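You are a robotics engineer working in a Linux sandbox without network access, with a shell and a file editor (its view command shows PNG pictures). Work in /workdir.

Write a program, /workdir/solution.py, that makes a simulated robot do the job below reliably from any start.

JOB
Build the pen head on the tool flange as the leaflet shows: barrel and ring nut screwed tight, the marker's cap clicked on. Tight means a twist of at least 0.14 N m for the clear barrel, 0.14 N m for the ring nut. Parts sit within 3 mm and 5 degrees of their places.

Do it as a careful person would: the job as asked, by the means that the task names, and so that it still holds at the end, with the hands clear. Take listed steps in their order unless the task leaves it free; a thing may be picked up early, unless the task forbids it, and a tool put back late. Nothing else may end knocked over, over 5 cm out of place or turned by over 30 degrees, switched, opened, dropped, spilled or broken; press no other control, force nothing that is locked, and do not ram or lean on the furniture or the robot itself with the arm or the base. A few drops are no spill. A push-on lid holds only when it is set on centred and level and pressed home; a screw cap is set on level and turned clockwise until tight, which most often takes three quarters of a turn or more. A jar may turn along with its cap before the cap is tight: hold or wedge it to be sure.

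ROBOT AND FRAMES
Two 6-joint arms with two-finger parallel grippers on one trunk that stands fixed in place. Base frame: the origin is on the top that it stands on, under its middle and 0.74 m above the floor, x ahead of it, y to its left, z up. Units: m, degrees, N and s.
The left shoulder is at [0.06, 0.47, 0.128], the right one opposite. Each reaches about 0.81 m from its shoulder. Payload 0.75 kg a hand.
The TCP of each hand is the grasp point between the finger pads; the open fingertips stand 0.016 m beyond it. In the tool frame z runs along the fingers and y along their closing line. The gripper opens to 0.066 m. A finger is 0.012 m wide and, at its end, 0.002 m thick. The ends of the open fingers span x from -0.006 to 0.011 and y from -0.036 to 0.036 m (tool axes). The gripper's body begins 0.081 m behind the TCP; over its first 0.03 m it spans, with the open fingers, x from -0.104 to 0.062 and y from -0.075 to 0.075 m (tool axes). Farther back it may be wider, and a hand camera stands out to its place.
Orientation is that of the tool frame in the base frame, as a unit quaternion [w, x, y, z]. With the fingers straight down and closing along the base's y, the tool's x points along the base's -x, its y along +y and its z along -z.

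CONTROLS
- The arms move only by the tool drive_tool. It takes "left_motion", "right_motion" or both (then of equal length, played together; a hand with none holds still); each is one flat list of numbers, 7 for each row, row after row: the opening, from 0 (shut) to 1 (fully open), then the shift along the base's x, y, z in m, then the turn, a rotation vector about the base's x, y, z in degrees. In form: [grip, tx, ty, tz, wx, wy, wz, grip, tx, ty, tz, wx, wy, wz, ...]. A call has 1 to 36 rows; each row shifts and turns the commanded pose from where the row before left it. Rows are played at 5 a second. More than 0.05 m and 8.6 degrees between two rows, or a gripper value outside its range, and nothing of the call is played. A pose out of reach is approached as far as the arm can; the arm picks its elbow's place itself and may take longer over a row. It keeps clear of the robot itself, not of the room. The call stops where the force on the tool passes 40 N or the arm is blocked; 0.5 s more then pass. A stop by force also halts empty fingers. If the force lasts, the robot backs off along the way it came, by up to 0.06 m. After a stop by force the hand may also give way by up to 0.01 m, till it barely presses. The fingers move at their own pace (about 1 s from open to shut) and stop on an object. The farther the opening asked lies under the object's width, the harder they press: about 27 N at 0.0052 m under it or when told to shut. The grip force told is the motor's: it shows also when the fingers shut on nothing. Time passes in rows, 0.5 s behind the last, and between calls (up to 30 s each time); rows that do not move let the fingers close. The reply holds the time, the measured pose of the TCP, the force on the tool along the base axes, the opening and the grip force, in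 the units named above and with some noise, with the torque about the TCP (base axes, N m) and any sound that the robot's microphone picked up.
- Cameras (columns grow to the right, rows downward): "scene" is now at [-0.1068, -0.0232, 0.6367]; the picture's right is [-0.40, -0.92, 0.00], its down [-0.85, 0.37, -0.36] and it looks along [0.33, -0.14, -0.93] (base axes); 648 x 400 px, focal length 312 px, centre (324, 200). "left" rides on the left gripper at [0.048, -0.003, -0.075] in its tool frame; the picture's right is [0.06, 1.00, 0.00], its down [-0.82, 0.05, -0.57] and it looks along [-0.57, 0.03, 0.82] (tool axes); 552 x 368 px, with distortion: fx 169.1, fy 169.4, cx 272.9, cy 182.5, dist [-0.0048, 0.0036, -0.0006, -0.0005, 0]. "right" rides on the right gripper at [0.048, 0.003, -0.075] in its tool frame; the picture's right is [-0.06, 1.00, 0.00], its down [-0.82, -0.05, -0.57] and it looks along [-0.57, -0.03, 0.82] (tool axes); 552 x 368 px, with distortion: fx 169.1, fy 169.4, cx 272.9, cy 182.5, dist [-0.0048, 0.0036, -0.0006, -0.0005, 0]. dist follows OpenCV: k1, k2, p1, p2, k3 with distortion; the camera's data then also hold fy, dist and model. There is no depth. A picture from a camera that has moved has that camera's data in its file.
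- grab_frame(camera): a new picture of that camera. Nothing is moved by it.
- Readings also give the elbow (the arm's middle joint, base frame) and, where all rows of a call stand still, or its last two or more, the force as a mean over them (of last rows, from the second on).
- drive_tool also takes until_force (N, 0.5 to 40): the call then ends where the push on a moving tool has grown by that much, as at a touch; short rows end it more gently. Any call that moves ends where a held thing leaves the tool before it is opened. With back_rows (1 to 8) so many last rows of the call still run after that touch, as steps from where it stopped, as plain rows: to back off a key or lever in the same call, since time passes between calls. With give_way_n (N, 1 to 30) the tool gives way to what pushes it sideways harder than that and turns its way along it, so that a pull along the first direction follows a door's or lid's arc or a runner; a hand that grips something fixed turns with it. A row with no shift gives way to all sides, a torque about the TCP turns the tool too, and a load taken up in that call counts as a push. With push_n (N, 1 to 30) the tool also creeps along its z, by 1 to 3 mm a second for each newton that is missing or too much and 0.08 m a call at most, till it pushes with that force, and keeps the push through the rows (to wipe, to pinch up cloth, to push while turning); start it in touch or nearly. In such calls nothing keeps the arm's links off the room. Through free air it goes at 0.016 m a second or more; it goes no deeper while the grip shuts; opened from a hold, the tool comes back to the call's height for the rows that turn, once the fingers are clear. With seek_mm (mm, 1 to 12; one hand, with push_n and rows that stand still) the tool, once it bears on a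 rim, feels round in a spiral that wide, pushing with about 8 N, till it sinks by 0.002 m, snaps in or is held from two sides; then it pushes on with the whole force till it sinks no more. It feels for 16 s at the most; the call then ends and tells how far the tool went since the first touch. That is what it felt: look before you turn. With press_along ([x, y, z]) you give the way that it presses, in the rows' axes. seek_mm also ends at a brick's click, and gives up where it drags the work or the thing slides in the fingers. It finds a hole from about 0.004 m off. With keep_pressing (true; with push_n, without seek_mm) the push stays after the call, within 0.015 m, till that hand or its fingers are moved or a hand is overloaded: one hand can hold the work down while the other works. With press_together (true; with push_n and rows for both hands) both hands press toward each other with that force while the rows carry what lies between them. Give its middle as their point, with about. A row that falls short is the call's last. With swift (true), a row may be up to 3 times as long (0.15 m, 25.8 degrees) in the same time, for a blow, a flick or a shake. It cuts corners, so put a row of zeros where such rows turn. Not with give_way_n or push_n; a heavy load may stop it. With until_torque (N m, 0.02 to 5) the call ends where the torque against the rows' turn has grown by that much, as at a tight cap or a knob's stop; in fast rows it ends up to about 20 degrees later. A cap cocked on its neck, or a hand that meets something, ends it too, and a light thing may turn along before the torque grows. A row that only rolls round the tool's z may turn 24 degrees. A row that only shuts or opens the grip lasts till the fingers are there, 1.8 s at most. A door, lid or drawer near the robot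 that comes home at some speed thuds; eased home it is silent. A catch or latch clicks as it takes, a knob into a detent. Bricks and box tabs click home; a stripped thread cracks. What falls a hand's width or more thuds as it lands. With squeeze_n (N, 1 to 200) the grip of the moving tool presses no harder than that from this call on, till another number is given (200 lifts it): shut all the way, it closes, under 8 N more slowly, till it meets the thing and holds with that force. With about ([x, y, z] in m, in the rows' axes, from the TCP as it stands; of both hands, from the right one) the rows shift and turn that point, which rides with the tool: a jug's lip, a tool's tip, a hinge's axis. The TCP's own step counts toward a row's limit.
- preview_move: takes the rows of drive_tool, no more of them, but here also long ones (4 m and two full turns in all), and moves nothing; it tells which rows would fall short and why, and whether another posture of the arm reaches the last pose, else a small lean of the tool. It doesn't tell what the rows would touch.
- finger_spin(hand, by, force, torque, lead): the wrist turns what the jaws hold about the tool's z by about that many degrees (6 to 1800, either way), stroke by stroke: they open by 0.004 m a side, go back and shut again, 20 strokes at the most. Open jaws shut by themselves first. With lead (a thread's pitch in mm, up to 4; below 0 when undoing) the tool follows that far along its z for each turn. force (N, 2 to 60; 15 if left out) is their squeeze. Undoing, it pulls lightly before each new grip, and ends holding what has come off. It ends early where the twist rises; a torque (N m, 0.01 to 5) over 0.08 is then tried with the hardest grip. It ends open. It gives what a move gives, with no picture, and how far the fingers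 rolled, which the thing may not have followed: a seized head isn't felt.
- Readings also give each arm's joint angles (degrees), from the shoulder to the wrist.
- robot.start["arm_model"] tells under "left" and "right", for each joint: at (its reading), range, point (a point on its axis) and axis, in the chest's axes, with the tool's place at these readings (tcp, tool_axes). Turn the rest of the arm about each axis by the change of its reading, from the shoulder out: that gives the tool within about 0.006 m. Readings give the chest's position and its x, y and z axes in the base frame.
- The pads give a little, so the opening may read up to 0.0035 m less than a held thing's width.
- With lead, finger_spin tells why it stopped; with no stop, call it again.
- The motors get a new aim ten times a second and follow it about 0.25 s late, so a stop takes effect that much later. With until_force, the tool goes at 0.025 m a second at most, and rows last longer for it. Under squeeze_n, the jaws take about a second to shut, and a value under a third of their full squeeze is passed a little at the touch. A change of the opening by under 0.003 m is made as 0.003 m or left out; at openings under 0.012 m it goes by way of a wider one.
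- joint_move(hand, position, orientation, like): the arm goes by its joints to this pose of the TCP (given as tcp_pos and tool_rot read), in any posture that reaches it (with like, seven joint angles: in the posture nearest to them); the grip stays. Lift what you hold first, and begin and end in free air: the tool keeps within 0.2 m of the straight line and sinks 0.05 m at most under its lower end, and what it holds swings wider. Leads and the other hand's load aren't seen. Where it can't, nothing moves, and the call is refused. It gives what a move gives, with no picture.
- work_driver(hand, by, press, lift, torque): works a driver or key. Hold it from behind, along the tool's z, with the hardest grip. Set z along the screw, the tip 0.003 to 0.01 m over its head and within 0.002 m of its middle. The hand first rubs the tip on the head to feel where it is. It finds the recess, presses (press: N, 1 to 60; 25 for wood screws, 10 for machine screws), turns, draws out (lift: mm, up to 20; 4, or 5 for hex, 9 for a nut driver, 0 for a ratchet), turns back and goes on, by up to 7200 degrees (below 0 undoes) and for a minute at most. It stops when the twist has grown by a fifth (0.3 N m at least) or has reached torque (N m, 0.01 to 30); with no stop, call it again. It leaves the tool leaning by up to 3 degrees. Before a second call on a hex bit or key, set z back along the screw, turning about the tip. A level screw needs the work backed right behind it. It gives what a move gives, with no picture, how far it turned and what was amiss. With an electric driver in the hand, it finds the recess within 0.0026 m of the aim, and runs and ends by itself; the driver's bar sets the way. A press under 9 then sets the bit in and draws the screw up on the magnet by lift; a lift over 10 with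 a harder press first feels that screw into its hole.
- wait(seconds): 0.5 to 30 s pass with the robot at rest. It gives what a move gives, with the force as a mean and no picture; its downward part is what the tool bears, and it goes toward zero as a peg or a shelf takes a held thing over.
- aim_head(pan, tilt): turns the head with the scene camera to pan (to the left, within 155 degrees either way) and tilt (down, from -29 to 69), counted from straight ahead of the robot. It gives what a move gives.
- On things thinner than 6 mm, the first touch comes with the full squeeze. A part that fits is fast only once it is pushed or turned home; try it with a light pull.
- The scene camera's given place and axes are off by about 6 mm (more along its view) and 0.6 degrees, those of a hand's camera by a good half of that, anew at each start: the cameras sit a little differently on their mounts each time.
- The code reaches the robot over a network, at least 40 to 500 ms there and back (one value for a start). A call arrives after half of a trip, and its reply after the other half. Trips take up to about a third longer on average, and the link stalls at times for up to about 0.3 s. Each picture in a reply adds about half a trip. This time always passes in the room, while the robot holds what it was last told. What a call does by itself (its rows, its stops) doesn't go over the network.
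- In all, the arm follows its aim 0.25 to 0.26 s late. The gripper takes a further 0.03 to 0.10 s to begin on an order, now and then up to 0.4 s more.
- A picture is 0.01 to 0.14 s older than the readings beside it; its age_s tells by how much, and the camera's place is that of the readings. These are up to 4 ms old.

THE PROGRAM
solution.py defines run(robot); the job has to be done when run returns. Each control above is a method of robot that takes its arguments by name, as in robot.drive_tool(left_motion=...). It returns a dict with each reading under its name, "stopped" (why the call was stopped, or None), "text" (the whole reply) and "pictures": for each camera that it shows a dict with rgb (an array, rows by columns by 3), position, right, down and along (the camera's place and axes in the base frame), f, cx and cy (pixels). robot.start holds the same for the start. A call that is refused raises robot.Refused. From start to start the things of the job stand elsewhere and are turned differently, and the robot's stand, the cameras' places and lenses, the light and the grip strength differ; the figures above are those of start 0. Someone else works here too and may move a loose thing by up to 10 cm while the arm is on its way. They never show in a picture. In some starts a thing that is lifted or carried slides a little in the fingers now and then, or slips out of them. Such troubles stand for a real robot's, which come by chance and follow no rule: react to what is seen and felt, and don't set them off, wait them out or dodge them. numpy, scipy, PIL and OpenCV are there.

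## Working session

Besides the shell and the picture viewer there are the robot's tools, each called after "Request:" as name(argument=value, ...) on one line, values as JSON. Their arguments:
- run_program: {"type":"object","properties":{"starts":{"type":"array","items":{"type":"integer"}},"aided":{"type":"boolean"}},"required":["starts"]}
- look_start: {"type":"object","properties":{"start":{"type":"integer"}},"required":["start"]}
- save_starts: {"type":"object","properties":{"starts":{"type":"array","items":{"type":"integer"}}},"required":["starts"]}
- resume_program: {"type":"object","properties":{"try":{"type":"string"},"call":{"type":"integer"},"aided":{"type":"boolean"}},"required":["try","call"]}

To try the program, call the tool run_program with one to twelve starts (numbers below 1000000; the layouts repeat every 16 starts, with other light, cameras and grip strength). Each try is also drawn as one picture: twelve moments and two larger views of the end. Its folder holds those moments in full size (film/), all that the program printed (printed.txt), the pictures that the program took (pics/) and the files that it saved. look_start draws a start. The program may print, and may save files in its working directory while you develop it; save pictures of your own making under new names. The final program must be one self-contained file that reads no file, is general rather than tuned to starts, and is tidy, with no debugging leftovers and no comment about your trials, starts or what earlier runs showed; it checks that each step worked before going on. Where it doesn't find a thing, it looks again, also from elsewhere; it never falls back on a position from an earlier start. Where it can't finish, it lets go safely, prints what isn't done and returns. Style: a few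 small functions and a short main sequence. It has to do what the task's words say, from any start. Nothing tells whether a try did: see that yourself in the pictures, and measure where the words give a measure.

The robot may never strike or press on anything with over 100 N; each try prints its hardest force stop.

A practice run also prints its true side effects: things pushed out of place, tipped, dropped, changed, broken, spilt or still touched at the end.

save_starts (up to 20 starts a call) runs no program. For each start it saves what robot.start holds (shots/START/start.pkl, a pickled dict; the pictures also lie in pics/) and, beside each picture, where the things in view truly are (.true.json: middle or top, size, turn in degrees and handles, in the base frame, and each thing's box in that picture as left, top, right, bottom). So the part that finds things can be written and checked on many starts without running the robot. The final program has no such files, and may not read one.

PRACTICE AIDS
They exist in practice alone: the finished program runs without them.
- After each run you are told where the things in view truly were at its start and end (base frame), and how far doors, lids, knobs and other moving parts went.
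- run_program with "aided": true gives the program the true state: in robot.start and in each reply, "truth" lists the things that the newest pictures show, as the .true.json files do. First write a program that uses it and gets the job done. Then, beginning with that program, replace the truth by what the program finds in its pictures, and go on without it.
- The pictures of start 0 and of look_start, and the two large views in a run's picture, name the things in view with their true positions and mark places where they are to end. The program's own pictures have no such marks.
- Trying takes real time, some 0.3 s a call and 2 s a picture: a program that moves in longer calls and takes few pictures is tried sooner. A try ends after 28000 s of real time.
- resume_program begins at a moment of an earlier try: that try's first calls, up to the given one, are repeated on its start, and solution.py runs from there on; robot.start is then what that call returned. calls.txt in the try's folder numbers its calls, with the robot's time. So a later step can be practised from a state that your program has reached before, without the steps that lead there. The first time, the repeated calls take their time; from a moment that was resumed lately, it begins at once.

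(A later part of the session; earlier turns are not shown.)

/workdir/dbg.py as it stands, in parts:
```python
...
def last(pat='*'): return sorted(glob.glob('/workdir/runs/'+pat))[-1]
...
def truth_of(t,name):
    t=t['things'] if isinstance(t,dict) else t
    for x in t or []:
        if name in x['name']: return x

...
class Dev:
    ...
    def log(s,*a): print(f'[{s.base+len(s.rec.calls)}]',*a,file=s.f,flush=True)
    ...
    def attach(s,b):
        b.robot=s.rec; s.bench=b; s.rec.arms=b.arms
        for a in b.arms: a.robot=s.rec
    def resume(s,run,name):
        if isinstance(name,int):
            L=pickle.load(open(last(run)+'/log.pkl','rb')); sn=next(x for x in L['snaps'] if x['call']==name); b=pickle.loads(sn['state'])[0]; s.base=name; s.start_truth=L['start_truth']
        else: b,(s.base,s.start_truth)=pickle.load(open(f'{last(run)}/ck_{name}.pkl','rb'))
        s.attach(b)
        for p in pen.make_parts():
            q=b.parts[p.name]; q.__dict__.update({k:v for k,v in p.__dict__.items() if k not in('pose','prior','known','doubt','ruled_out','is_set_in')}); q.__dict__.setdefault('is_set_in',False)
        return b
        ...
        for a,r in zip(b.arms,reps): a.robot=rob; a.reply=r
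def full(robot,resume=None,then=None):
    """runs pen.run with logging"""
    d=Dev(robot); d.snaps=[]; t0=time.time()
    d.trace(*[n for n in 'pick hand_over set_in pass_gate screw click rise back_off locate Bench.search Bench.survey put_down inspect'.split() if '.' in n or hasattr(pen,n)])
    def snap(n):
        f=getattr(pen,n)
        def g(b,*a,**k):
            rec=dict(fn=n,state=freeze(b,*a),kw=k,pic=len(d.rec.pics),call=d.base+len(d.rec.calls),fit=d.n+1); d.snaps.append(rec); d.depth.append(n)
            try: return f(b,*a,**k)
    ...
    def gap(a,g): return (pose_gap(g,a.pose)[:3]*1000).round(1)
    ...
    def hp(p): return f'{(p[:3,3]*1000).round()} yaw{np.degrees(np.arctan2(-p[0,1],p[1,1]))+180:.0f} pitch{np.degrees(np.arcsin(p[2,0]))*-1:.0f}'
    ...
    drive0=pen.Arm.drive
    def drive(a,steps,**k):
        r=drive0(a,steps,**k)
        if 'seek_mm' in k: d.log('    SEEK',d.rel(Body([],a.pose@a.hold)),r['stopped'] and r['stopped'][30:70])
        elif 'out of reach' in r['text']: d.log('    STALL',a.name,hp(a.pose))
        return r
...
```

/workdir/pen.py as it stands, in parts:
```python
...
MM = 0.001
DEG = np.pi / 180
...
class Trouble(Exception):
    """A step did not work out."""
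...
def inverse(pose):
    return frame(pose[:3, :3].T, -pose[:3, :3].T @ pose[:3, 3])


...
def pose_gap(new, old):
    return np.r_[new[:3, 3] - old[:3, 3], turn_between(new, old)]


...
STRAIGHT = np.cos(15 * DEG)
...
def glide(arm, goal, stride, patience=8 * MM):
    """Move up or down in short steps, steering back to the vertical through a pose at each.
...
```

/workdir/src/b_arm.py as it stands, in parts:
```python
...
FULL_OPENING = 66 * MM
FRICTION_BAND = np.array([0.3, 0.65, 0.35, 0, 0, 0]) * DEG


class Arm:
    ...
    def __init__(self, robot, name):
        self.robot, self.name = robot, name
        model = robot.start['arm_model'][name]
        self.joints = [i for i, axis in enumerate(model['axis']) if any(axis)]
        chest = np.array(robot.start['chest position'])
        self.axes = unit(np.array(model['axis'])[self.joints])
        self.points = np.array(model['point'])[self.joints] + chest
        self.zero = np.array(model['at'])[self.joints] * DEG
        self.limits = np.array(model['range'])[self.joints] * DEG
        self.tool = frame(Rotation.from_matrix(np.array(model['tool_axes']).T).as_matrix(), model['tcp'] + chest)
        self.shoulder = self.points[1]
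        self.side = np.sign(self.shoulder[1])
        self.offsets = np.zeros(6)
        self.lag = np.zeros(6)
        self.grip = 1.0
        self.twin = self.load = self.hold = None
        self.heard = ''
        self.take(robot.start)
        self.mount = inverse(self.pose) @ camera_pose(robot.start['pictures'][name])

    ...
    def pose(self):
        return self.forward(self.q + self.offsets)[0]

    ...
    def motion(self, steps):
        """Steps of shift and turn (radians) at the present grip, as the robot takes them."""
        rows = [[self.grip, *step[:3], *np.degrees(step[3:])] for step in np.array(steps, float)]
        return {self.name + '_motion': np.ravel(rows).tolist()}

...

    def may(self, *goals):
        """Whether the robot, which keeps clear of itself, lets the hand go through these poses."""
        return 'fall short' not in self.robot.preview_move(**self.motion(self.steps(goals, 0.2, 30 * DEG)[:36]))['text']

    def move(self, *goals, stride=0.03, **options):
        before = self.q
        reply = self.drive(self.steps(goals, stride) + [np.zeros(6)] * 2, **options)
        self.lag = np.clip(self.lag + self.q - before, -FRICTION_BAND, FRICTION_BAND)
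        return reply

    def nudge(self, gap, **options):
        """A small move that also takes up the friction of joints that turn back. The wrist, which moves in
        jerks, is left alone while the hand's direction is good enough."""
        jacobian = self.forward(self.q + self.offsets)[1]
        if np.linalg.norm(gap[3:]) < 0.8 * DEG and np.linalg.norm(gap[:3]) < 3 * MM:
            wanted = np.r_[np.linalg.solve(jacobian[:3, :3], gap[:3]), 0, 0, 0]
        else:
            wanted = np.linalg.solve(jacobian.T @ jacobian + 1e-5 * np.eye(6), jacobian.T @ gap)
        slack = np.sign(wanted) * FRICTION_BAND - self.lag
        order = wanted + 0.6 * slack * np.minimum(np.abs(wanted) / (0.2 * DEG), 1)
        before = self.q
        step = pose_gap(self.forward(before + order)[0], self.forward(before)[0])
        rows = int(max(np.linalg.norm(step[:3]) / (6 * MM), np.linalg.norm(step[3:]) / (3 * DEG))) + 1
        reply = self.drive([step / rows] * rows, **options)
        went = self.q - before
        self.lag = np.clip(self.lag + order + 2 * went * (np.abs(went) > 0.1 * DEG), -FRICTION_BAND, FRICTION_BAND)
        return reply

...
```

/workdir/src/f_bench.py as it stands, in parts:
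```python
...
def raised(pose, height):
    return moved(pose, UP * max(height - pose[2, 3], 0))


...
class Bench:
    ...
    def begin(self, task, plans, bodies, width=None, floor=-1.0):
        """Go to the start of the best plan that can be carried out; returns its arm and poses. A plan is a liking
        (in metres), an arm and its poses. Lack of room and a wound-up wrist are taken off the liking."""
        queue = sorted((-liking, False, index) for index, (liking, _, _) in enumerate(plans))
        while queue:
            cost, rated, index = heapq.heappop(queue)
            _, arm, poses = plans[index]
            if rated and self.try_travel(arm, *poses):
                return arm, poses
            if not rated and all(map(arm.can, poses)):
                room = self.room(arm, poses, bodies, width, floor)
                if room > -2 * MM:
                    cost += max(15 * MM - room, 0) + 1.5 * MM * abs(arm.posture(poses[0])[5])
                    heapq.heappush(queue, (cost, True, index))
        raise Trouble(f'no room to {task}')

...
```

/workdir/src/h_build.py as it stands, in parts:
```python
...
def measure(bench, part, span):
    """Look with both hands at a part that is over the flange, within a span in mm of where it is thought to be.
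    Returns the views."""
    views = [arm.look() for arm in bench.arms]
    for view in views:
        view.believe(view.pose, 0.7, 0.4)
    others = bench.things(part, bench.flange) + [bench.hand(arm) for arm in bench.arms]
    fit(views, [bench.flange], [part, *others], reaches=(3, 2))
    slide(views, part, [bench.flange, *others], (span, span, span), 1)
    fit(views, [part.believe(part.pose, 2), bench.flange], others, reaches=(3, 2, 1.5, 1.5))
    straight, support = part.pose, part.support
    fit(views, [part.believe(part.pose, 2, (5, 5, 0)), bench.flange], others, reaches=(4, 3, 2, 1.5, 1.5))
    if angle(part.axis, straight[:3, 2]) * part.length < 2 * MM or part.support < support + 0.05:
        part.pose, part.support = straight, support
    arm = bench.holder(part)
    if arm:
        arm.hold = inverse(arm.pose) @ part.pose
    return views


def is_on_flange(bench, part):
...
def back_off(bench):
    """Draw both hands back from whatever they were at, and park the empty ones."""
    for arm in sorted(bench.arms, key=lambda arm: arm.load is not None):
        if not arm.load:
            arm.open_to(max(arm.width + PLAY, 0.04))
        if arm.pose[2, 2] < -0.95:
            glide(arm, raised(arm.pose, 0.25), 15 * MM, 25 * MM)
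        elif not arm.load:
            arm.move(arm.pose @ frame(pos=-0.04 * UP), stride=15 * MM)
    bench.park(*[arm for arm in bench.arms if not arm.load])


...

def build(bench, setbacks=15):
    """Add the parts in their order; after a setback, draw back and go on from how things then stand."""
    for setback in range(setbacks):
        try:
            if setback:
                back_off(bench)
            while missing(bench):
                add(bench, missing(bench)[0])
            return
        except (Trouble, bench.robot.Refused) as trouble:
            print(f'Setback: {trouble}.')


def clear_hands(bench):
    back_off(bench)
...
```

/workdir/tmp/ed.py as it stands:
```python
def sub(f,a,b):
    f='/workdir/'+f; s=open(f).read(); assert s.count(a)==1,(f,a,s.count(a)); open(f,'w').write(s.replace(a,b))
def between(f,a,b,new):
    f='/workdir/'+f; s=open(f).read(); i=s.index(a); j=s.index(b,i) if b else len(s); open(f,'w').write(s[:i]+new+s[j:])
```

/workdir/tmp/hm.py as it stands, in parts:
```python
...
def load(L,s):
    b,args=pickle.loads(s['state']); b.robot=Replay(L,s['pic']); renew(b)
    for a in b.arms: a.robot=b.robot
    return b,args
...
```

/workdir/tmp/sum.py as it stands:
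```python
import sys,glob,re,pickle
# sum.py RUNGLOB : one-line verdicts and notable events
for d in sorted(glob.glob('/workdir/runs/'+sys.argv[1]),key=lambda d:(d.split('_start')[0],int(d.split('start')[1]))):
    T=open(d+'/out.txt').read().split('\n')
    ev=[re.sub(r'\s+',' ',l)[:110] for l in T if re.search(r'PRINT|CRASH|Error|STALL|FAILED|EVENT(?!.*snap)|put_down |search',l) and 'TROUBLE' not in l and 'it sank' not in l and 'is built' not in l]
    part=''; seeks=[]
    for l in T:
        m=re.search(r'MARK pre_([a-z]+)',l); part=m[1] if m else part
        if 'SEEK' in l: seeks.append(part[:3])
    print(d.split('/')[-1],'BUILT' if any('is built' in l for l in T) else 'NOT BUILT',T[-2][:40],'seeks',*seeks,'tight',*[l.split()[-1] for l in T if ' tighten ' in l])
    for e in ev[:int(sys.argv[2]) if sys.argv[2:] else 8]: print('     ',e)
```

```bash
cd /workdir; grep -v "STALL\|settle\|twist\|find" runs/026_start9/out.txt | cut -c1-150 | sed -n '/MARK pre_nut_854/,$p' | head -75
```

```text
[854] MARK pre_nut_854
[854] locate  nut
[855] pick  nut
[874]     begin take the nut: right n17 [ 120. -354.   25.] yaw250 pitch-10
[875]   fit52 nut s0.61 [ -10.2 -329.6    0. ] ax[-0. -0.] T[  -9.3 -328.    -0. ] t0
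[889]     begin take the nut: right n14 [ 118. -352.   25.] yaw250 pitch-10
[891]   fit53 nut s0.63 [ -10.7 -329.6    0.1] ax[-0. -0.] T[  -9.3 -328.    -0. ] t0
[897]     glide False n5 gap[ 2.   4.3 -7.6] f[0.6, 1.2, -1.9]
[897]   TROUBLE in pick : the fingers were stopped above the nut
[897] PRINT Setback: the fingers were stopped above the nut.
[897] back_off 
[898]     glide True n0 gap[0. 0. 0.] f[0.9, -0.4, 0.3]
[914]     glide True n15 gap[-0.7 -1.1  0.6] f[0.3, -1.8, -2.8]
[916] MARK pre_nut_916
[916] locate  nut
[917] pick  nut
[938]     begin take the nut: right n19 [ 120. -354.   25.] yaw250 pitch-10
[939]   fit54 nut s0.60 [ -10.4 -329.3   -0.2] ax[-0. -0.] T[  -9.3 -328.    -0. ] t0
[952]     begin take the nut: right n13 [ 118. -352.   25.] yaw250 pitch-10
[954]   fit55 nut s0.58 [ -10.6 -329.2    0.2] ax[-0. -0.] T[  -9.3 -328.    -0. ] t0
[961]     glide True n3 gap[ 0.  -0.2 -0.1] f[1.1, 0.0, 2.3]
[962]     close_on right w0.0391 F33.5
[966]     glide True n4 gap[ 0.1 -0.2  0.4] f[-0.2, 0.0, -2.5] foot 45.1
[966] set_in  right
[968]     begin set the nut in: right n2 [131. -25. 141.] yaw210 pitch-10
[971]     begin watch: left n2 [126.  83. 265.] yaw90 pitch35
[973]   fit56 nut s0.50 [  3.4   3.7 200.8] ax[-0.7  0.9] T[  5.8   5.8 203. ] t33 flange s0.96
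[973]   fit57 nut s0.65 [  8.1   6.1 201.6] ax[-18.9  -8.3] T[  9.    7.5 203.6] t33 flange s0.96
[973] pass_gate  right  
[975]     glide False n2 gap[ -6.8   3.5 -14.9] f[-3.1, -8.7, -3.6] foot 209.7
[985]   fit58 nut s0.65 [ -0.4  -0.4 192.6] ax[0.2 0.3] T[  1.7   0.9 194. ] t12 flange s0.90
[985]   fit59 nut s0.72 [  1.4   1.6 192.9] ax[-6.7 -6.8] T[  2.9   2.2 194.1] t12 flange s0.90
[995]   fit60 nut s0.73 [ -0.6  -8.5 185. ] ax[-2.9 -3.6] T[  0.2  -7.4 186. ] t7 flange s0.96
[995]   fit61 nut s0.73 [ -0.5  -8.6 185. ] ax[-3.3 -3.2] T[  0.3  -7.4 186. ] t7 flange s0.96
[1005]   fit62 nut s0.72 [ -2.1 -10.5 185.2] ax[-2.1 -3.3] T[ -0.9  -9.4 187. ] t7 flange s0.97
[1005]   fit63 nut s0.72 [ -2.2 -10.5 185.2] ax[-1.6 -3.1] T[ -1.   -9.5 187. ] t7 flange s0.97
[1009]     glide False n4 gap[ 3.9 12.  -8. ] f[0.8, 1.3, 1.1] foot 183.5
[1010]     SEEK [-11.6  -7.2 168.1] ax[-1.6 -3.2] None
[1016]     glide False n2 gap[ 7.2  2.7 28.2] f[-2.3, -1.2, 15.7] foot 166.6
[1026]   fit64 nut s0.39 [ -2.3  -3.2 168.8] ax[-0.5 -0.6] T[ -2.2  -2.9 170. ] t24 flange s0.96
[1026]   fit65 nut s0.77 [ -0.7  -2.8 168.1] ax[-15.9  -9.2] T[  0.5  -1.4 170.5] t24 flange s0.95
[1036]   fit66 nut s0.74 [  4.   -8.4 168.9] ax[-14.7  -8.4] T[  5.3  -7.5 171.4] t22 flange s0.97
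[1036]   fit67 nut s0.74 [  4.1  -8.4 168.9] ax[-15.6  -8.3] T[  5.4  -7.5 171.4] t22 flange s0.96
[1046]   fit68 nut s0.73 [  4.8 -14.3 168.6] ax[-13.2  -8.2] T[  6.  -13.6 171.3] t21 flange s0.94
[1046]   fit69 nut s0.71 [  4.9 -14.3 168.6] ax[-13.8  -8.2] T[  6.1 -13.6 171.4] t21 flange s0.94
[1049]     glide False n3 gap[ 1.9 19.9  6.9] f[0.6, 10.8, 14.8] foot 166.7
[1051]     glide False n2 gap[ 1.9 20.6 29. ] f[0.3, 11.8, 17.9] foot 163.8
[1061]   fit70 nut s0.23 [  1.3 -17.9 160.4] ax[-8.5 -8. ] T[  2.2 -16.6 168.2] t36 flange s0.94
[1061]   fit71 nut s0.31 [  1.3 -18.8 160.3] ax[-8.  -2.6] T[  2.1 -17.5 168.1] t36 flange s0.94
[1071]   fit72 nut s0.27 [  0.8 -18.4 159.6] ax[-7.5 -7.8] T[  2.  -16.6 168.1] t36 flange s0.95
[1071]   fit73 nut s0.33 [  1.1 -19.3 160. ] ax[-9.3 -2.4] T[  2.3 -17.6 168.1] t36 flange s0.96
[1081]   fit74 nut s0.31 [ -0.1 -20.  160. ] ax[-7.8 -2.8] T[  1.1 -18.5 168.1] t35 flange s0.96
[1081]   fit75 nut s0.31 [  0.1 -19.9 160.7] ax[-8.5 -1.9] T[  1.2 -18.7 168.1] t35 flange s0.96
[1084]     glide False n3 gap[ 3.8 21.3 15.1] f[2.6, 23.3, 14.9] foot 159.8
[1086]     glide False n2 gap[ 3.6 20.8 34.9] f[2.1, 19.3, 20.6] foot 159.2
[1096]   fit76 nut s0.28 [ -2.1 -20.9 157.1] ax[-4.6 -2.8] T[  0.5 -18.5 168. ] t37 flange s0.93
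[1096]   fit77 nut s0.28 [ -1.  -20.  158.3] ax[-9. -5.] T[  1.3 -18.1 168.1] t37 flange s0.93
[1106]   fit78 nut s0.27 [ -2.7 -21.1 156.9] ax[-4.4 -2.4] T[  0.5 -18.6 168. ] t36 flange s0.94
[1106]   fit79 nut s0.33 [ -1.6 -20.2 158.5] ax[-9.1 -4.6] T[  1.3 -18.2 168.1] t36 flange s0.94
[1116]   fit80 nut s0.27 [ -3.4 -21.4 156.5] ax[-3.9 -2.1] T[ -0.6 -18.6 168. ] t36 flange s0.91
[1116]   fit81 nut s0.31 [ -2.2 -20.5 158.5] ax[-8.9 -4.4] T[  0.3 -18.2 168.1] t36 flange s0.92
[1119]     glide False n3 gap[ 5.3 22.4 18.8] f[4.8, 22.9, 14.1] foot 156.5
[1119]   TROUBLE in pass_gate : the nut does not go in
[1119]   TROUBLE in set_in : the nut does not go in
[1119] PRINT Setback: the nut does not go in.
[1119] back_off 
[1123] MARK pre_nut_1123
[1123] put_down  right
[1125]     drive right EVENT  stopped in row 4 (right hand): the force on the tool passed its limit at 40 N (the readings are from after the stop); th
[1125]   TROUBLE in put_down : the right hand was stopped on its way
[1125] PRINT Setback: the right hand was stopped on its way.
[1125] back_off 
[1126]     glide True n0 gap[0. 0. 0.] f[-2.1, -1.1, 0.8]
[1126] MARK pre_nut_1126
[1126] put_down  right
```

```bash
cd /workdir; python3 - <<'E'
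import sys; sys.path[:0]=['/workdir']
import pickle, pen, dbg, numpy as np
L=pickle.load(open('runs/026_start9/log.pkl','rb'))
for i in range(958,973):
    c=L['calls'][i]; t=dbg.truth_of(c[2].get('truth'),'nut')
    print(i+1,c[0],c[2].get('clock'),t and (t['centre'],t['tilt'],t['yaw']),c[2].get('right_tcp_pos'),c[2].get('right_grip_width'),c[2].get('right_force'))
print(t)
for run,name,a,b in(('026_start9','bush',430,438),('026_start1','plunger',104,110),('026_start1','plunger',187,194)):
  L=pickle.load(open(f'runs/{run}/log.pkl','rb'))
  for i in range(a,b):
    c=L['calls'][i]; t=dbg.truth_of(c[2].get('truth'),name)
    print(i+1,c[0],c[2].get('clock'),t and (t['centre'],t['tilt'],t['yaw']),c[2].get('left_tcp_pos'),c[2].get('left_grip_width'),c[2].get('stopped'),c[2].get('heard'))
E
```

```text
959 drive_tool 956.6 ([0.108, -0.358, 0.01], 0, 6.0) [0.1134, -0.3599, 0.0392] 0.054 [1.9, -0.8, 1.7]
960 drive_tool 957.6 ([0.108, -0.358, 0.01], 0, 6.0) [0.1147, -0.358, 0.0334] 0.054 [-0.7, 0.7, 1.8]
961 drive_tool 958.5 ([0.108, -0.358, 0.01], 0, 6.0) [0.1149, -0.358, 0.0287] 0.054 [1.1, 0.0, 2.3]
962 drive_tool 959.7 ([0.108, -0.358, 0.01], 0, 6.0) [0.1148, -0.3581, 0.0283] 0.0391 [0.2, -1.6, 7.8]
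963 drive_tool 960.9 ([0.107, -0.36, 0.021], 0, 6.0) [0.1144, -0.3601, 0.0399] 0.0391 [-0.5, 0.4, -2.7]
964 drive_tool 962.1 ([0.108, -0.356, 0.032], 24, 4.0) [0.1148, -0.3591, 0.0504] 0.0391 [1.4, 0.9, -8.2]
965 drive_tool 963.3 ([0.109, -0.354, 0.046], 34, 1.0) [0.1151, -0.3578, 0.0641] 0.0391 [0.7, 0.8, -2.6]
966 drive_tool 964.4 ([0.109, -0.354, 0.055], 34, 1.0) [0.1148, -0.3582, 0.073] 0.0391 [-0.2, 0.0, -2.5]
967 preview_move None ([0.109, -0.354, 0.056], 34, 1.0) None None None
968 drive_tool 968.3 ([0.123, -0.024, 0.213], 33, -37.0) [0.1308, -0.028, 0.2314] 0.0391 [-0.1, -7.5, -4.1]
969 drive_tool 969.5 ([0.123, -0.024, 0.213], 33, -37.0) [0.1307, -0.0278, 0.2315] 0.0391 [-1.2, -7.3, -3.3]
970 preview_move None ([0.123, -0.024, 0.213], 33, -37.0) None None None
971 drive_tool 972.7 ([0.123, -0.024, 0.213], 33, -37.0) [0.1306, -0.0276, 0.2317] 0.0391 [-0.6, -6.2, -3.1]
972 grab_frame None ([0.123, -0.024, 0.213], 33, -37.0) None None None
973 grab_frame None ([0.123, -0.024, 0.213], 33, -37.0) None None None
{'name': 'ring nut', 'centre': [0.123, -0.024, 0.213], 'size': [0.04, 0.04, 0.02], 'yaw': -37.0, 'tilt': 33, 'foot_top_z': [0.19, 0.236]}
431 drive_tool 593.0 ([0.159, 0.082, 0.031], 0, 36.0) [0.1561, 0.0774, 0.0569] 0.0272 None None
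432 drive_tool 594.2 ([0.158, 0.081, 0.043], 0, 36.0) [0.1557, 0.077, 0.0685] 0.0272 None None
433 drive_tool 595.2 ([0.156, 0.081, 0.053], 0, 35.0) [0.1536, 0.0774, 0.079] 0.0272 None None
434 preview_move None ([0.156, 0.081, 0.054], 0, 35.0) None None None None
435 drive_tool 597.2 ([0.156, 0.079, 0.124], 0, 35.0) [0.1525, 0.0765, 0.1498] 0.0272 None None
436 drive_tool 599.6 ([0.141, 0.242, 0.223], 2, 15.0) [0.1351, 0.2399, 0.2468] 0.0272 None None
437 drive_tool 603.0 ([0.117, -0.03, 0.122], 0, 76.0) [0.1195, -0.0247, 0.2349] 0.0 stopped in row 11 (left hand): the held thing left the tool; the commanded pose is now the measured one None
438 drive_tool 604.6 ([0.117, -0.03, 0.122], 0, 76.0) [0.119, -0.0248, 0.2345] 0.04 None None
105 drive_tool 159.0 ([0.14, 0.133, 0.033], 1, 121.0) [0.1458, 0.143, 0.049] 0.0195 None None
106 drive_tool 160.3 ([0.141, 0.133, 0.045], 0, 121.0) [0.1469, 0.1426, 0.0613] 0.0195 None None
107 drive_tool 161.7 ([0.14, 0.134, 0.057], 0, 121.0) [0.1461, 0.1434, 0.0734] 0.0195 None None
108 preview_move None ([0.14, 0.134, 0.058], 0, 121.0) None None None None
109 drive_tool 163.9 ([0.037, 0.068, 0.011], 90, 114.0) [0.1464, 0.141, 0.1401] 0.0 stopped in row 5 (left hand): the held thing left the tool; the commanded pose is now the measured one thud
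110 drive_tool 165.6 ([0.039, 0.058, 0.011], 90, 116.0) [0.146, 0.1411, 0.1403] 0.04 None None
188 drive_tool 264.6 ([0.113, 0.257, 0.021], 90, 92.0) [0.1199, 0.2686, 0.0369] 0.0196 None None
189 drive_tool 265.7 ([0.111, 0.256, 0.033], 90, 91.0) [0.1172, 0.2682, 0.0485] 0.0196 None None
190 drive_tool 266.9 ([0.112, 0.256, 0.045], 90, 91.0) [0.1181, 0.2677, 0.0594] 0.0196 None None
191 drive_tool 268.1 ([0.112, 0.255, 0.054], 90, 92.0) [0.1181, 0.2673, 0.0682] 0.0196 None None
192 preview_move None ([0.112, 0.255, 0.054], 90, 92.0) None None None None
193 drive_tool 273.8 ([0.108, 0.292, 0.011], 90, -43.0) [0.0874, 0.2588, 0.0652] 0.0 stopped in row 14 (left hand): the held thing left the tool; the commanded pose is now the measured one None
194 drive_tool 275.6 ([0.108, 0.292, 0.011], 90, -43.0) [0.0875, 0.2592, 0.0649] 0.04 None None
```

```bash
cd /workdir; cat tmp/pics.py; python3 tmp/pics.py 026_start9 855 939 954; python3 - <<'E'
import sys; sys.path[:0]=['/workdir']
import pickle, pen, dbg, numpy as np
L=pickle.load(open('runs/026_start9/log.pkl','rb'))
print(L['calls'][962][2]['right_joint angles']); print(L['start']['arm_model']['right'])
E
```

```text
import sys; sys.path.insert(0,'/workdir')
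from dbg import *
# pics.py RUN call... : pictures taken at these calls
L=pickle.load(open(last(sys.argv[1])+'/log.pkl','rb'))
ims=[]
for p in L['pics']:
    if str(p['call']) in sys.argv[2:]:
        im=np.ascontiguousarray(p['pic']['rgb'][:,:,::-1]); im=cv2.copyMakeBorder(im,0,400-im.shape[0],0,648-im.shape[1],0); cv2.putText(im,f"{p['call']} {p['cam']}",(3,14),0,0.5,(0,255,255),1); ims.append(im)
mont(ims,'/workdir/tmp/m.png',min(len(ims),int(os.environ.get('C',2))))
[65.8, -24.3, 0.0, 153.8, -1.4, 62.1, -2.2]
{'at': [19.45, -21.35, 0.0, 103.93, -0.03, 98.36, 19.41], 'range': [[-175.0, 175.0], [-104.0, 70.0], [0.0, 0.0], [2.0, 178.0], [-175.0, 175.0], [-105.0, 126.0], [-175.0, 175.0]], 'point': [[0.06, -0.47, -0.048], [0.06, -0.47, 0.0], [0.06, -0.47, 0.0], [0.0093, -0.4879, 0.3011], [0.1963, -0.4218, 0.3269], [0.2898, -0.3888, 0.3399], [0.2882, -0.3895, 0.2351]], 'axis': [[0.0, 0.0, 1.0], [-0.333, 0.9429, 0.0], [0.0, 0.0, 0.0], [-0.333, 0.9429, 0.0], [0.935, 0.3302, 0.1291], [-0.333, 0.9429, -0.0005], [-0.0153, -0.006, -0.9999]], 'slides': [False, False, False, False, False, False, False], 'tcp': [0.2868, -0.39, 0.1401], 'tool_axes': [[-0.9999, 0.0002, 0.0145], [0.0001, 1.0, -0.006], [-0.0145, -0.006, -0.9999]]}
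```

View /workdir/tmp/m.png

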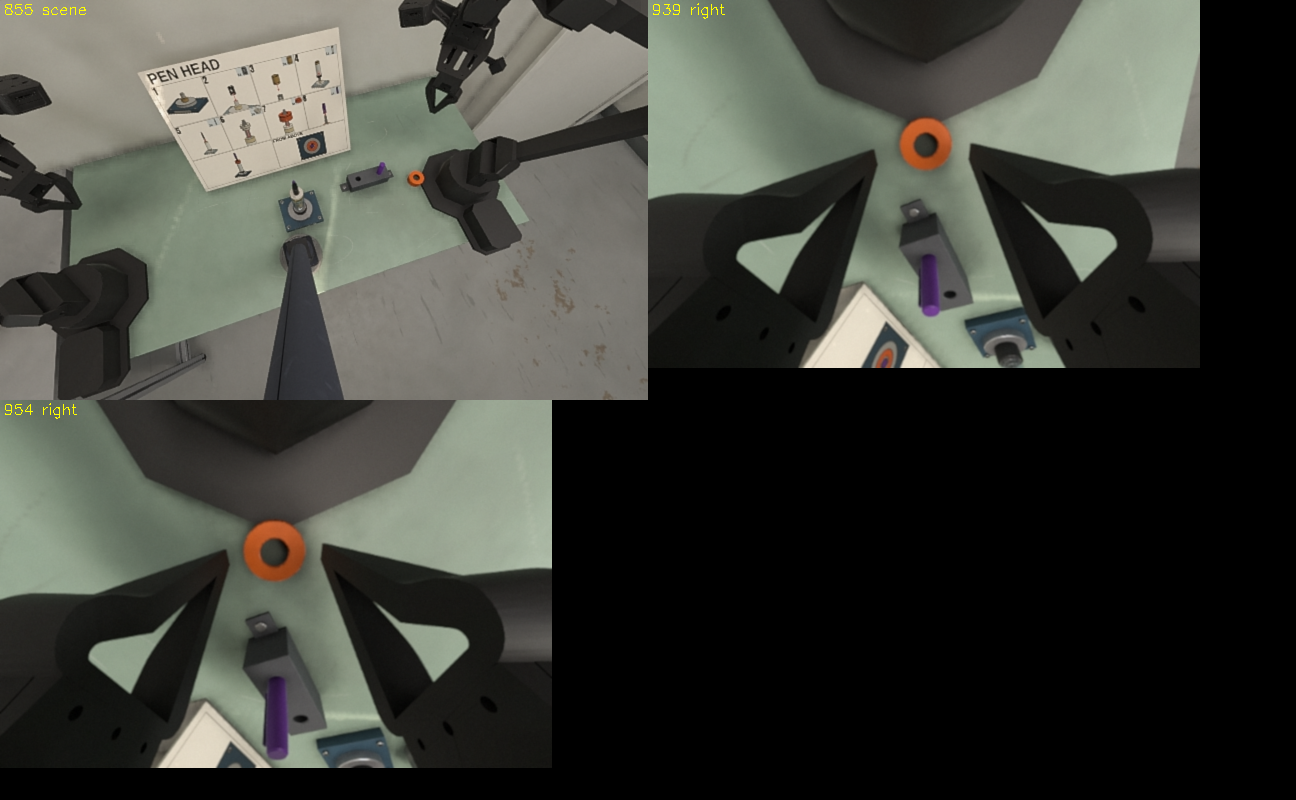

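```bash
cd /workdir; mkdir -p old/src_ctx4 && cp src/*.py old/src_ctx4/; python3 - <<'E'
import sys; sys.path.insert(0,'tmp')
from ed import *
f='src/b_arm.py'
sub(f,"FRICTION_BAND = np.array([0.3, 0.65, 0.35, 0, 0, 0]) * DEG\n","FRICTION_BAND = np.array([0.3, 0.65, 0.35, 0, 0, 0]) * DEG\nLEEWAY = [np.r_[shift, 0, 0, 0] * MM for shift in ((5, 0, -3), (-5, 5, 0), (-5, -5, 0), (5, -5, 0))]\n")
sub(f,"        self.heard = ''\n","        self.heard, self.mishaps = '', []\n")
between(f,"    def may(","    def move(",'''    def may(self, *goals):
        """Whether the robot, which keeps clear of itself, lets the hand go through these poses and around the last."""
        steps = self.steps(goals, 0.2, 30 * DEG)[:32] + LEEWAY
        return 'fall short' not in self.robot.preview_move(**self.motion(steps))['text']

    def mishaps_at(self, pose):
        """How often something has gone wrong with the hand posed much like this."""
        gaps = [pose_gap(pose, other) for other in self.mishaps]
        return sum(np.linalg.norm(gap[:2]) < 0.025 and np.linalg.norm(gap[3:]) < 18 * DEG for gap in gaps)

''')
sub(f,"""        went = self.q - before
""","""        if 'out of reach' in reply['text'] and gap[2] < 3 * MM:
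            raise Trouble(f'the {self.name} arm is in its own way')
        went = self.q - before
""")
f='src/f_bench.py'
sub(f,"Lack of room and a wound-up wrist are taken off the liking.","Lack of room, a wound-up wrist and mishaps are taken off the liking.")
sub(f,"""                    heapq.heappush(queue, (cost, True, index))""","""                    heapq.heappush(queue, (cost + 0.015 * arm.mishaps_at(poses[-1]), True, index))""")
f='src/h_build.py'
sub(f,"""        arm.hold = inverse(arm.pose) @ part.pose
    return views""","""        arm.hold = inverse(arm.pose) @ part.pose
        if -arm.hold[2, 2] < STRAIGHT:
            raise Trouble(f'the {part.name} sits askew in the fingers')
    return views""")
sub(f,"""        if arm.pose[2, 2] < -0.95:
            glide(arm, raised(arm.pose, 0.25), 15 * MM, 25 * MM)
        elif not arm.load:
""","""        if arm.load or arm.pose[2, 2] < -0.95:
            glide(arm, raised(arm.pose, 0.25), 15 * MM, 25 * MM)
        else:
""")
sub(f,"setbacks=15","setbacks=30")
sub(f,"""            print(f'Setback: {trouble}.')
""","""            print(f'Setback: {trouble}.')
            for arm in bench.arms:
                arm.mishaps.append(arm.pose)
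""")
f='dbg.py'
sub(f,"def full(robot,resume=None,then=None):","def full(robot,resume=None,then=None,drops=()):")
sub(f,"""    def drive(a,steps,**k):
        r=drive0(a,steps,**k)
""","""    pending=list(drops); rng=np.random.default_rng(int(os.getcwd().split('start')[-1].split('_')[0])+int(os.path.basename(os.getcwd())[:3])*1000)
    def drive(a,steps,**k):
        if a.load and a.load.name in pending and len(steps)>=5 and not k and np.abs(np.array(steps)[:,:3]).max()>0.01 and rng.random()<0.55:
            pending.remove(a.load.name); n=int(rng.integers(1,len(steps)-1)); drive0(a,steps[:n]); d.log('    DROP',a.load.name,hp(a.pose))
            a.grip=min(1,(a.width+0.02)/0.066); a.robot.drive_tool(**a.motion(np.zeros((2,6)))); a.grip=0
            return drive0(a,np.zeros((6,6)))
        r=drive0(a,steps,**k)
""")
sub(f,"        s.attach(b)\n        for p in","        s.attach(b)\n        for a in b.arms: a.__dict__.setdefault('mishaps',[])\n        for p in")
sub('tmp/sum.py',"PRINT|CRASH|Error|STALL|FAILED|EVENT(?!.*snap)|put_down |search","PRINT|CRASH|Error|DROP|FAILED|EVENT(?!.*snap)(?!.*left the tool)(?! thud)|put_down |search")
E
sh build.sh; python3 -c "import pen"
```

```text
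(no output)
```

Request:
run_program(starts=[9,11,12,13,14,15], aided=true)

```text
start 9: the program ran to its end; ended at 1066 s after 970 calls; force stops 0; side effects: none; picture: runs/027_start9/film.png
truly, at the start (base frame, m): long spring middle [0.135, 0.184, 0.012], turned -130.0 degrees; brass plunger middle [0.088, 0.107, 0.012], turned 111.0 degrees; purple ink marker middle [0.147, -0.2, 0.068], turned -90.0 degrees; guide bush middle [0.158, 0.081, 0.008], turned 36.0 degrees; clear barrel middle [0.088, -0.15, 0.017], turned -65.0 degrees; ring nut middle [0.108, -0.358, 0.01], turned 6.0 degrees; purple marker cap middle [0.148, -0.26, 0.057], turned -90.0 degrees; leaflet middle [0.348, -0.01, 0.133], turned -89.0 degrees
truly, at the end (base frame, m): long spring middle [0.117, -0.03, 0.044], turned -92.0 degrees; brass plunger middle [0.117, -0.03, 0.068], turned 165.0 degrees; purple ink marker middle [0.117, -0.03, 0.126], turned -131.0 degrees; clear barrel middle [0.117, -0.03, 0.072], turned 9.0 degrees; ring nut middle [0.117, -0.03, 0.125], turned 31.0 degrees; purple marker cap middle [0.118, -0.03, 0.179], turned -90.0 degrees; leaflet middle [0.348, -0.01, 0.133], turned -89.0 degrees; light switch rocker middle [0.435, -0.63, 0.403], turned to 7.0 degrees (shut -7.0, open 7.0)
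truly, parts that move: light switch rocker turns from -7 (shut) to 7 (open) degrees: 7 at the start, 7 to 7 on the way, 7 at the end
The pen head is built.

start 11: the program ran to its end; ended at 1254 s after 769 calls; force stops 0; side effects: none; picture: runs/027_start11/film.png
truly, at the start (base frame, m): long spring middle [0.023, 0.102, 0.012], turned 55.0 degrees; brass plunger middle [0.048, 0.261, 0.012], turned -1.0 degrees; purple ink marker middle [0.147, -0.2, 0.068], turned -90.0 degrees; guide bush middle [-0.028, -0.084, 0.008], turned -31.0 degrees; clear barrel middle [0.111, 0.109, 0.017], turned 160.0 degrees; ring nut middle [0.053, -0.167, 0.01], turned 40.0 degrees; purple marker cap middle [0.148, -0.26, 0.057], turned -90.0 degrees
truly, at the end (base frame, m): brass plunger middle [0.118, -0.03, 0.068], turned -3.0 degrees; purple ink marker middle [0.118, -0.029, 0.126], turned -132.0 degrees; guide bush middle [-0.006, -0.157, 0.013], turned -90.0 degrees; clear barrel middle [0.117, -0.03, 0.072], turned -162.0 degrees; ring nut middle [0.053, -0.167, 0.01], turned 40.0 degrees; purple marker cap middle [0.148, -0.26, 0.057], turned -90.0 degrees; leaflet middle [0.339, -0.082, 0.133], turned -91.0 degrees
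truly, parts that move: light switch rocker turns from -7 (shut) to 7 (open) degrees: 7 at the start, 7 to 7 on the way, 7 at the end
Setback: the bush slipped out of the fingers.
Setback: the bush is not where it was seen.
Setback: the bush is not where it was seen.
Setback: the bush is not where it was seen.
Setback: no room to take the bush.
Setback: the bush is not where it was seen.
Setback: no room to take the bush.
Setback: no room to take the bush.
Setback: the bush is not where it was seen.
Setback: no room to take the bush.
Setback: the bush is not where it was seen.
Setback: the bush is not where it was seen.
Setback: the bush is not where it was seen.
Setback: no room to take the bush.
Setback: no room to take the bush.
Setback: the bush is not where it was seen.
Setback: the bush is not where it was seen.
Setback: no room to take the bush.
Setback: no room to take the bush.
Setback: no room to take the bush.
Setback: no room to take the bush.
Setback: no room to take the bush.
Setback: the bush is not where it was seen.
Setback: no room to take the bush.
Setback: no room to take the bush.
Setback: no room to take the bush.
Setback: no room to take the bush.
Setback: no room to take the bush.
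Setback: no room to take the bush.
Setback: no room to take the bush.
Not fitted: bush, nut, cap

start 12: the program ran to its end; ended at 1092 s after 777 calls; force stops 0; side effects: none; picture: runs/027_start12/film.png
truly, at the start (base frame, m): long spring middle [0.103, 0.12, 0.012], turned 70.0 degrees; brass plunger middle [-0.037, 0.196, 0.012], turned -159.0 degrees; purple ink marker middle [0.147, -0.2, 0.068], turned -90.0 degrees; guide bush middle [0.066, -0.181, 0.008], turned -101.0 degrees; clear barrel middle [0.074, 0.207, 0.017], turned 46.0 degrees; ring nut middle [0.022, -0.096, 0.01], turned 87.0 degrees; purple marker cap middle [0.148, -0.26, 0.057], turned -90.0 degrees; leaflet middle [0.339, -0.045, 0.133], turned -91.0 degrees
truly, at the end (base frame, m): long spring middle [0.118, -0.03, 0.044], turned 115.0 degrees; brass plunger middle [0.118, -0.03, 0.068], turned -80.0 degrees; purple ink marker middle [0.117, -0.03, 0.126], turned -132.0 degrees; clear barrel middle [0.117, -0.03, 0.072], turned -21.0 degrees; ring nut middle [0.117, -0.03, 0.125], turned 176.0 degrees; purple marker cap middle [0.118, -0.031, 0.179], turned -90.0 degrees; leaflet middle [0.339, -0.045, 0.133], turned -91.0 degrees; light switch rocker middle [0.435, -0.63, 0.403], turned to 7.0 degrees (shut -7.0, open 7.0)
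truly, parts that move: light switch rocker turns from -7 (shut) to 7 (open) degrees: 7 at the start, 7 to 7 on the way, 7 at the end
The pen head is built.

start 13: the program ran to its end; ended at 1004 s after 719 calls; force stops 0; side effects: none; picture: runs/027_start13/film.png
truly, at the start (base frame, m): long spring middle [0.011, 0.16, 0.012], turned -117.0 degrees; brass plunger middle [0.014, 0.115, 0.012], turned -52.0 degrees; purple ink marker middle [0.147, -0.2, 0.068], turned -90.0 degrees; guide bush middle [0.264, -0.279, 0.008], turned 2.0 degrees; clear barrel middle [0.095, -0.117, 0.017], turned 156.0 degrees; ring nut middle [0.155, 0.076, 0.01], turned -43.0 degrees; purple marker cap middle [0.148, -0.26, 0.057], turned -90.0 degrees; leaflet middle [0.322, -0.003, 0.133], turned -91.0 degrees
truly, at the end (base frame, m): long spring middle [0.117, -0.03, 0.044], turned -47.0 degrees; brass plunger middle [0.117, -0.03, 0.068], turned -23.0 degrees; purple ink marker middle [0.118, -0.03, 0.126], turned -133.0 degrees; clear barrel middle [0.117, -0.03, 0.072], turned -92.0 degrees; ring nut middle [0.117, -0.03, 0.125], turned -168.0 degrees; purple marker cap middle [0.119, -0.03, 0.179], turned -90.0 degrees; leaflet middle [0.322, -0.003, 0.133], turned -91.0 degrees; light switch rocker middle [0.435, -0.63, 0.403], turned to 7.0 degrees (shut -7.0, open 7.0)
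truly, parts that move: light switch rocker turns from -7 (shut) to 7 (open) degrees: 7 at the start, 7 to 7 on the way, 7 at the end
The pen head is built.

start 14: the program ran to its end; ended at 1053 s after 787 calls; force stops 0; side effects: none; picture: runs/027_start14/film.png
truly, at the start (base frame, m): long spring middle [0.105, -0.066, 0.012], turned 74.0 degrees; brass plunger middle [0.002, 0.33, 0.012], turned -180.0 degrees; purple ink marker middle [0.147, -0.15, 0.068], turned -90.0 degrees; guide bush middle [-0.023, -0.243, 0.008], turned -23.0 degrees; clear barrel middle [0.095, 0.154, 0.017], turned 130.0 degrees; ring nut middle [0.278, -0.219, 0.01], turned 47.0 degrees; purple marker cap middle [0.148, -0.21, 0.057], turned -90.0 degrees
truly, at the end (base frame, m): long spring middle [0.117, 0.02, 0.044], turned -43.0 degrees; brass plunger middle [0.118, 0.02, 0.068], turned -132.0 degrees; purple ink marker middle [0.117, 0.02, 0.126], turned -131.0 degrees; clear barrel middle [0.117, 0.02, 0.072], turned -70.0 degrees; ring nut middle [0.117, 0.02, 0.125], turned 133.0 degrees; purple marker cap middle [0.118, 0.02, 0.179], turned -89.0 degrees; leaflet middle [0.29, 0.067, 0.133], turned -90.0 degrees; light switch rocker middle [0.435, -0.58, 0.403], turned to 7.0 degrees (shut -7.0, open 7.0)
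truly, parts that move: light switch rocker turns from -7 (shut) to 7 (open) degrees: 7 at the start, 7 to 7 on the way, 7 at the end
Setback: the barrel slipped out of the fingers.
The pen head is built.

start 15: the program ran to its end; ended at 1037 s after 720 calls; force stops 0; side effects: none; picture: runs/027_start15/film.png
truly, at the start (base frame, m): long spring middle [0.196, -0.14, 0.012], turned -148.0 degrees; brass plunger middle [0.042, 0.092, 0.012], turned 154.0 degrees; purple ink marker middle [0.147, -0.2, 0.068], turned -90.0 degrees; guide bush middle [0.103, -0.133, 0.008], turned -115.0 degrees; clear barrel middle [0.156, 0.187, 0.017], turned -65.0 degrees; ring nut middle [-0.002, -0.105, 0.01], turned 118.0 degrees; purple marker cap middle [0.148, -0.26, 0.057], turned -90.0 degrees; leaflet middle [0.348, -0.051, 0.133], turned -89.0 degrees
truly, at the end (base frame, m): long spring middle [0.117, -0.03, 0.044], turned 178.0 degrees; brass plunger middle [0.118, -0.03, 0.068], turned -157.0 degrees; purple ink marker middle [0.117, -0.03, 0.126], turned -132.0 degrees; clear barrel middle [0.117, -0.03, 0.072], turned 85.0 degrees; ring nut middle [0.117, -0.03, 0.125], turned -81.0 degrees; purple marker cap middle [0.119, -0.03, 0.179], turned -90.0 degrees; leaflet middle [0.348, -0.051, 0.133], turned -89.0 degrees; light switch rocker middle [0.435, -0.63, 0.403], turned to 7.0 degrees (shut -7.0, open 7.0)
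truly, parts that move: light switch rocker turns from -7 (shut) to 7 (open) degrees: 7 at the start, 7 to 7 on the way, 7 at the end
The pen head is built.
```

```bash
cd /workdir; python3 tmp/sum.py '027*' 4; grep -v "STALL\|settle\|twist\|glide\|find nut\|MARK\|TROUBLE\|back_off\|locate" runs/027_start11/out.txt | cut -c1-150 | sed -n '/bush slipped/,$p' | head -30
```

```text
027_start9 BUILT [970] END real 505s cpu 69s seeks spr tight 0.33 0.30
      [742] put_down right
027_start11 NOT BUILT [769] END real 494s cpu 107s seeks tight 0.41
      [404] put_down right
      [406] PRINT Setback: the bush slipped out of the fingers.
      [417] PRINT Setback: the bush is not where it was seen.
      [428] PRINT Setback: the bush is not where it was seen.
027_start12 BUILT [777] END real 485s cpu 50s seeks spr tight 0.39 0.24
      [527] put_down right
027_start13 BUILT [719] END real 450s cpu 47s seeks tight 0.40 0.25
027_start14 BUILT [787] END real 462s cpu 51s seeks tight 0.32 0.31
      [170] PRINT Setback: the barrel slipped out of the fingers.
027_start15 BUILT [720] END real 460s cpu 49s seeks tight 0.44 0.39
[406] PRINT Setback: the bush slipped out of the fingers.
[412]     find bush [215.8 160.3  14.5] ax[-9.9 56.4] T[-121.9 -134.9   13. ] t64
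[412] pick  bush
[416]     begin take the bush: left n2 [335. 149.  22.] yaw100 pitch50
[417] PRINT Setback: the bush is not where it was seen.
[423]     find bush [ 226.4 -286.4   14.5] ax[-28.6 -49.6] T[-119.3 -120.    13. ] t64
[423] pick  bush
[427]     begin take the bush: right n2 [ 339. -332.   22.] yaw240 pitch50
[428] PRINT Setback: the bush is not where it was seen.
[434]     find bush [ 242.4 -293.4   14.5] ax[-28.6 -49.6] T[-119.3 -120.    13. ] t64
[434] pick  bush
[439]     begin take the bush: right n3 [ 355. -340.   20.] yaw60 pitch-40
[440] PRINT Setback: the bush is not where it was seen.
[446]     find bush [ 139.9 -250.8   14.5] ax[ -9.9 -56.4] T[-121.9 -119.1   13. ] t64
[446] pick  bush
[448] PRINT Setback: no room to take the bush.
[451]     find bush [238.8 164.3  14.5] ax[-9.9 56.4] T[-121.9 -134.9   13. ] t64
[451] pick  bush
[455]     begin take the bush: left n2 [358. 155.  20.] yaw280 pitch-40
[456]   fit39 bush s0.21 [126.3 129.8  15.1] ax[-57.3  -1.1] T[-115.3 -126.8   13.1] t64
[460]     begin take the bush: left n2 [230. 100.  22.] yaw181 pitch50
[462] PRINT Setback: the bush is not where it was seen.
[468]     find bush [ 139.9 -250.8   14.5] ax[ -9.9 -56.4] T[-121.9 -119.1   13. ] t64
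[468] pick  bush
[470] PRINT Setback: no room to take the bush.
[473]     find bush [261.8 168.3  14.5] ax[-9.9 56.4] T[-121.9 -134.9   13. ] t64
[473] pick  bush
[475] PRINT Setback: no room to take the bush.
[478]     find bush [ 144.5 -254.5   14.5] ax[-28.6 -49.6] T[-119.3 -120.    13. ] t64
[478] pick  bush
```

```bash
cd /workdir; python3 - <<'E'
import sys; sys.path[:0]=['/workdir']
import pickle, pen, dbg, numpy as np
L=pickle.load(open('runs/027_start11/log.pkl','rb'))
for i in list(range(402,414))+[423,434,700]:
    c=L['calls'][i]; t=dbg.truth_of(c[2].get('truth'),'bush')
    print(i+1,c[0],c[2].get('clock'),t and (t['centre'],t['tilt'],t['yaw']),c[2].get('right_tcp_pos'))
E
grep -n "begin take the bush\|begin put" runs/027_start11/out.txt | head -3; grep -B12 -A3 "put_down" runs/027_start12/out.txt | grep "begin\|fit" | cut -c1-140;  grep -B22 -A3 "put_down" runs/027_start9/out.txt | grep "begin\|fit" | cut -c1-140; python3 tmp/pics.py 027_start11 412 456
```

```text
403 drive_tool 644.3 ([-0.027, -0.084, 0.052], 1, -48.0) [-0.0167, -0.0972, 0.0689]
404 drive_tool 645.3 ([-0.029, -0.083, 0.055], 1, -48.0) [-0.0186, -0.0956, 0.0718]
405 preview_move None ([-0.029, -0.083, 0.055], 1, -48.0) None
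406 drive_tool 648.3 ([-0.006, -0.157, 0.013], 65, -90.0) [-0.0004, -0.1859, 0.0734]
407 drive_tool 649.7 ([-0.006, -0.157, 0.013], 64, -90.0) [-0.0002, -0.1859, 0.0735]
408 drive_tool 651.5 ([-0.006, -0.157, 0.013], 64, -90.0) [-0.0005, -0.1856, 0.0734]
409 drive_tool 653.3 ([-0.006, -0.157, 0.013], 64, -90.0) [-0.0097, -0.1953, 0.1067]
410 preview_move None ([-0.006, -0.157, 0.013], 64, -90.0) None
411 drive_tool 656.9 ([-0.006, -0.157, 0.013], 64, -90.0) [0.1615, -0.3319, 0.2839]
412 grab_frame None ([-0.006, -0.157, 0.013], 64, -90.0) None
413 drive_tool 659.6 ([-0.006, -0.157, 0.013], 64, -90.0) [0.1616, -0.3318, 0.2843]
414 drive_tool 660.8 ([-0.006, -0.157, 0.013], 64, -90.0) [0.1616, -0.3318, 0.2844]
424 drive_tool 680.2 ([-0.006, -0.157, 0.013], 64, -90.0) [0.1621, -0.3314, 0.2855]
435 drive_tool 700.8 ([-0.006, -0.157, 0.013], 64, -90.0) [0.1674, -0.3362, 0.2792]
701 grab_frame None ([-0.006, -0.157, 0.013], 64, -90.0) None
192:[389]     begin take the bush: right n2 [-24. -92.  26.] yaw270 pitch30
194:[392]     begin take the bush: right n2 [-23. -92.  25.] yaw270 pitch30
212:[416]     begin take the bush: left n2 [335. 149.  22.] yaw100 pitch50
[506]     begin take the nut: right n2 [ 26. -98.  26.] yaw250 pitch10
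[507]   fit53 nut s0.74 [-159.8  -40.2   -1.2] ax[-0. -0.] T[-158.3  -40.    -0. ] t0
[513]     begin take the nut: right n2 [-47. -77.  23.] yaw40 pitch-30
[517]   fit54 nut s0.72 [-158.2  -40.6    1.2] ax[-0. -0.] T[-158.3  -40.    -0. ] t0
[529]     begin put the nut down: right n2 [  10. -260.   26.] yaw0 pitch-30
[509]     begin watch: right n2 [ 125. -138.  219.] yaw270 pitch35
[511]   fit55 bush s0.75 [  0.2  -0.1 113. ] ax[-0. -0.] T[ -0.3   0.  114. ] t0 flange s0.89
[511]   fit56 bush s0.78 [  1.4   0.1 113.2] ax[-4.7 -1.1] T[  0.4   0.1 114. ] t0 flange s0.89
[636]     begin take the nut: right n116 [ 117. -350.   25.] yaw270 pitch-30
[637]   fit57 nut s0.70 [  -9.7 -328.6    0.1] ax[-0.  0.] T[  -9.3 -328.    -0. ] t0
[732]     begin take the nut: right n95 [ 117. -349.   25.] yaw260 pitch-20
[734]   fit58 nut s0.69 [ -10.3 -329.3    0.2] ax[-0. -0.] T[  -9.3 -328.    -0. ] t0
[744]     begin put the nut down: right n2 [  12. -260.   28.] yaw0 pitch-20
```

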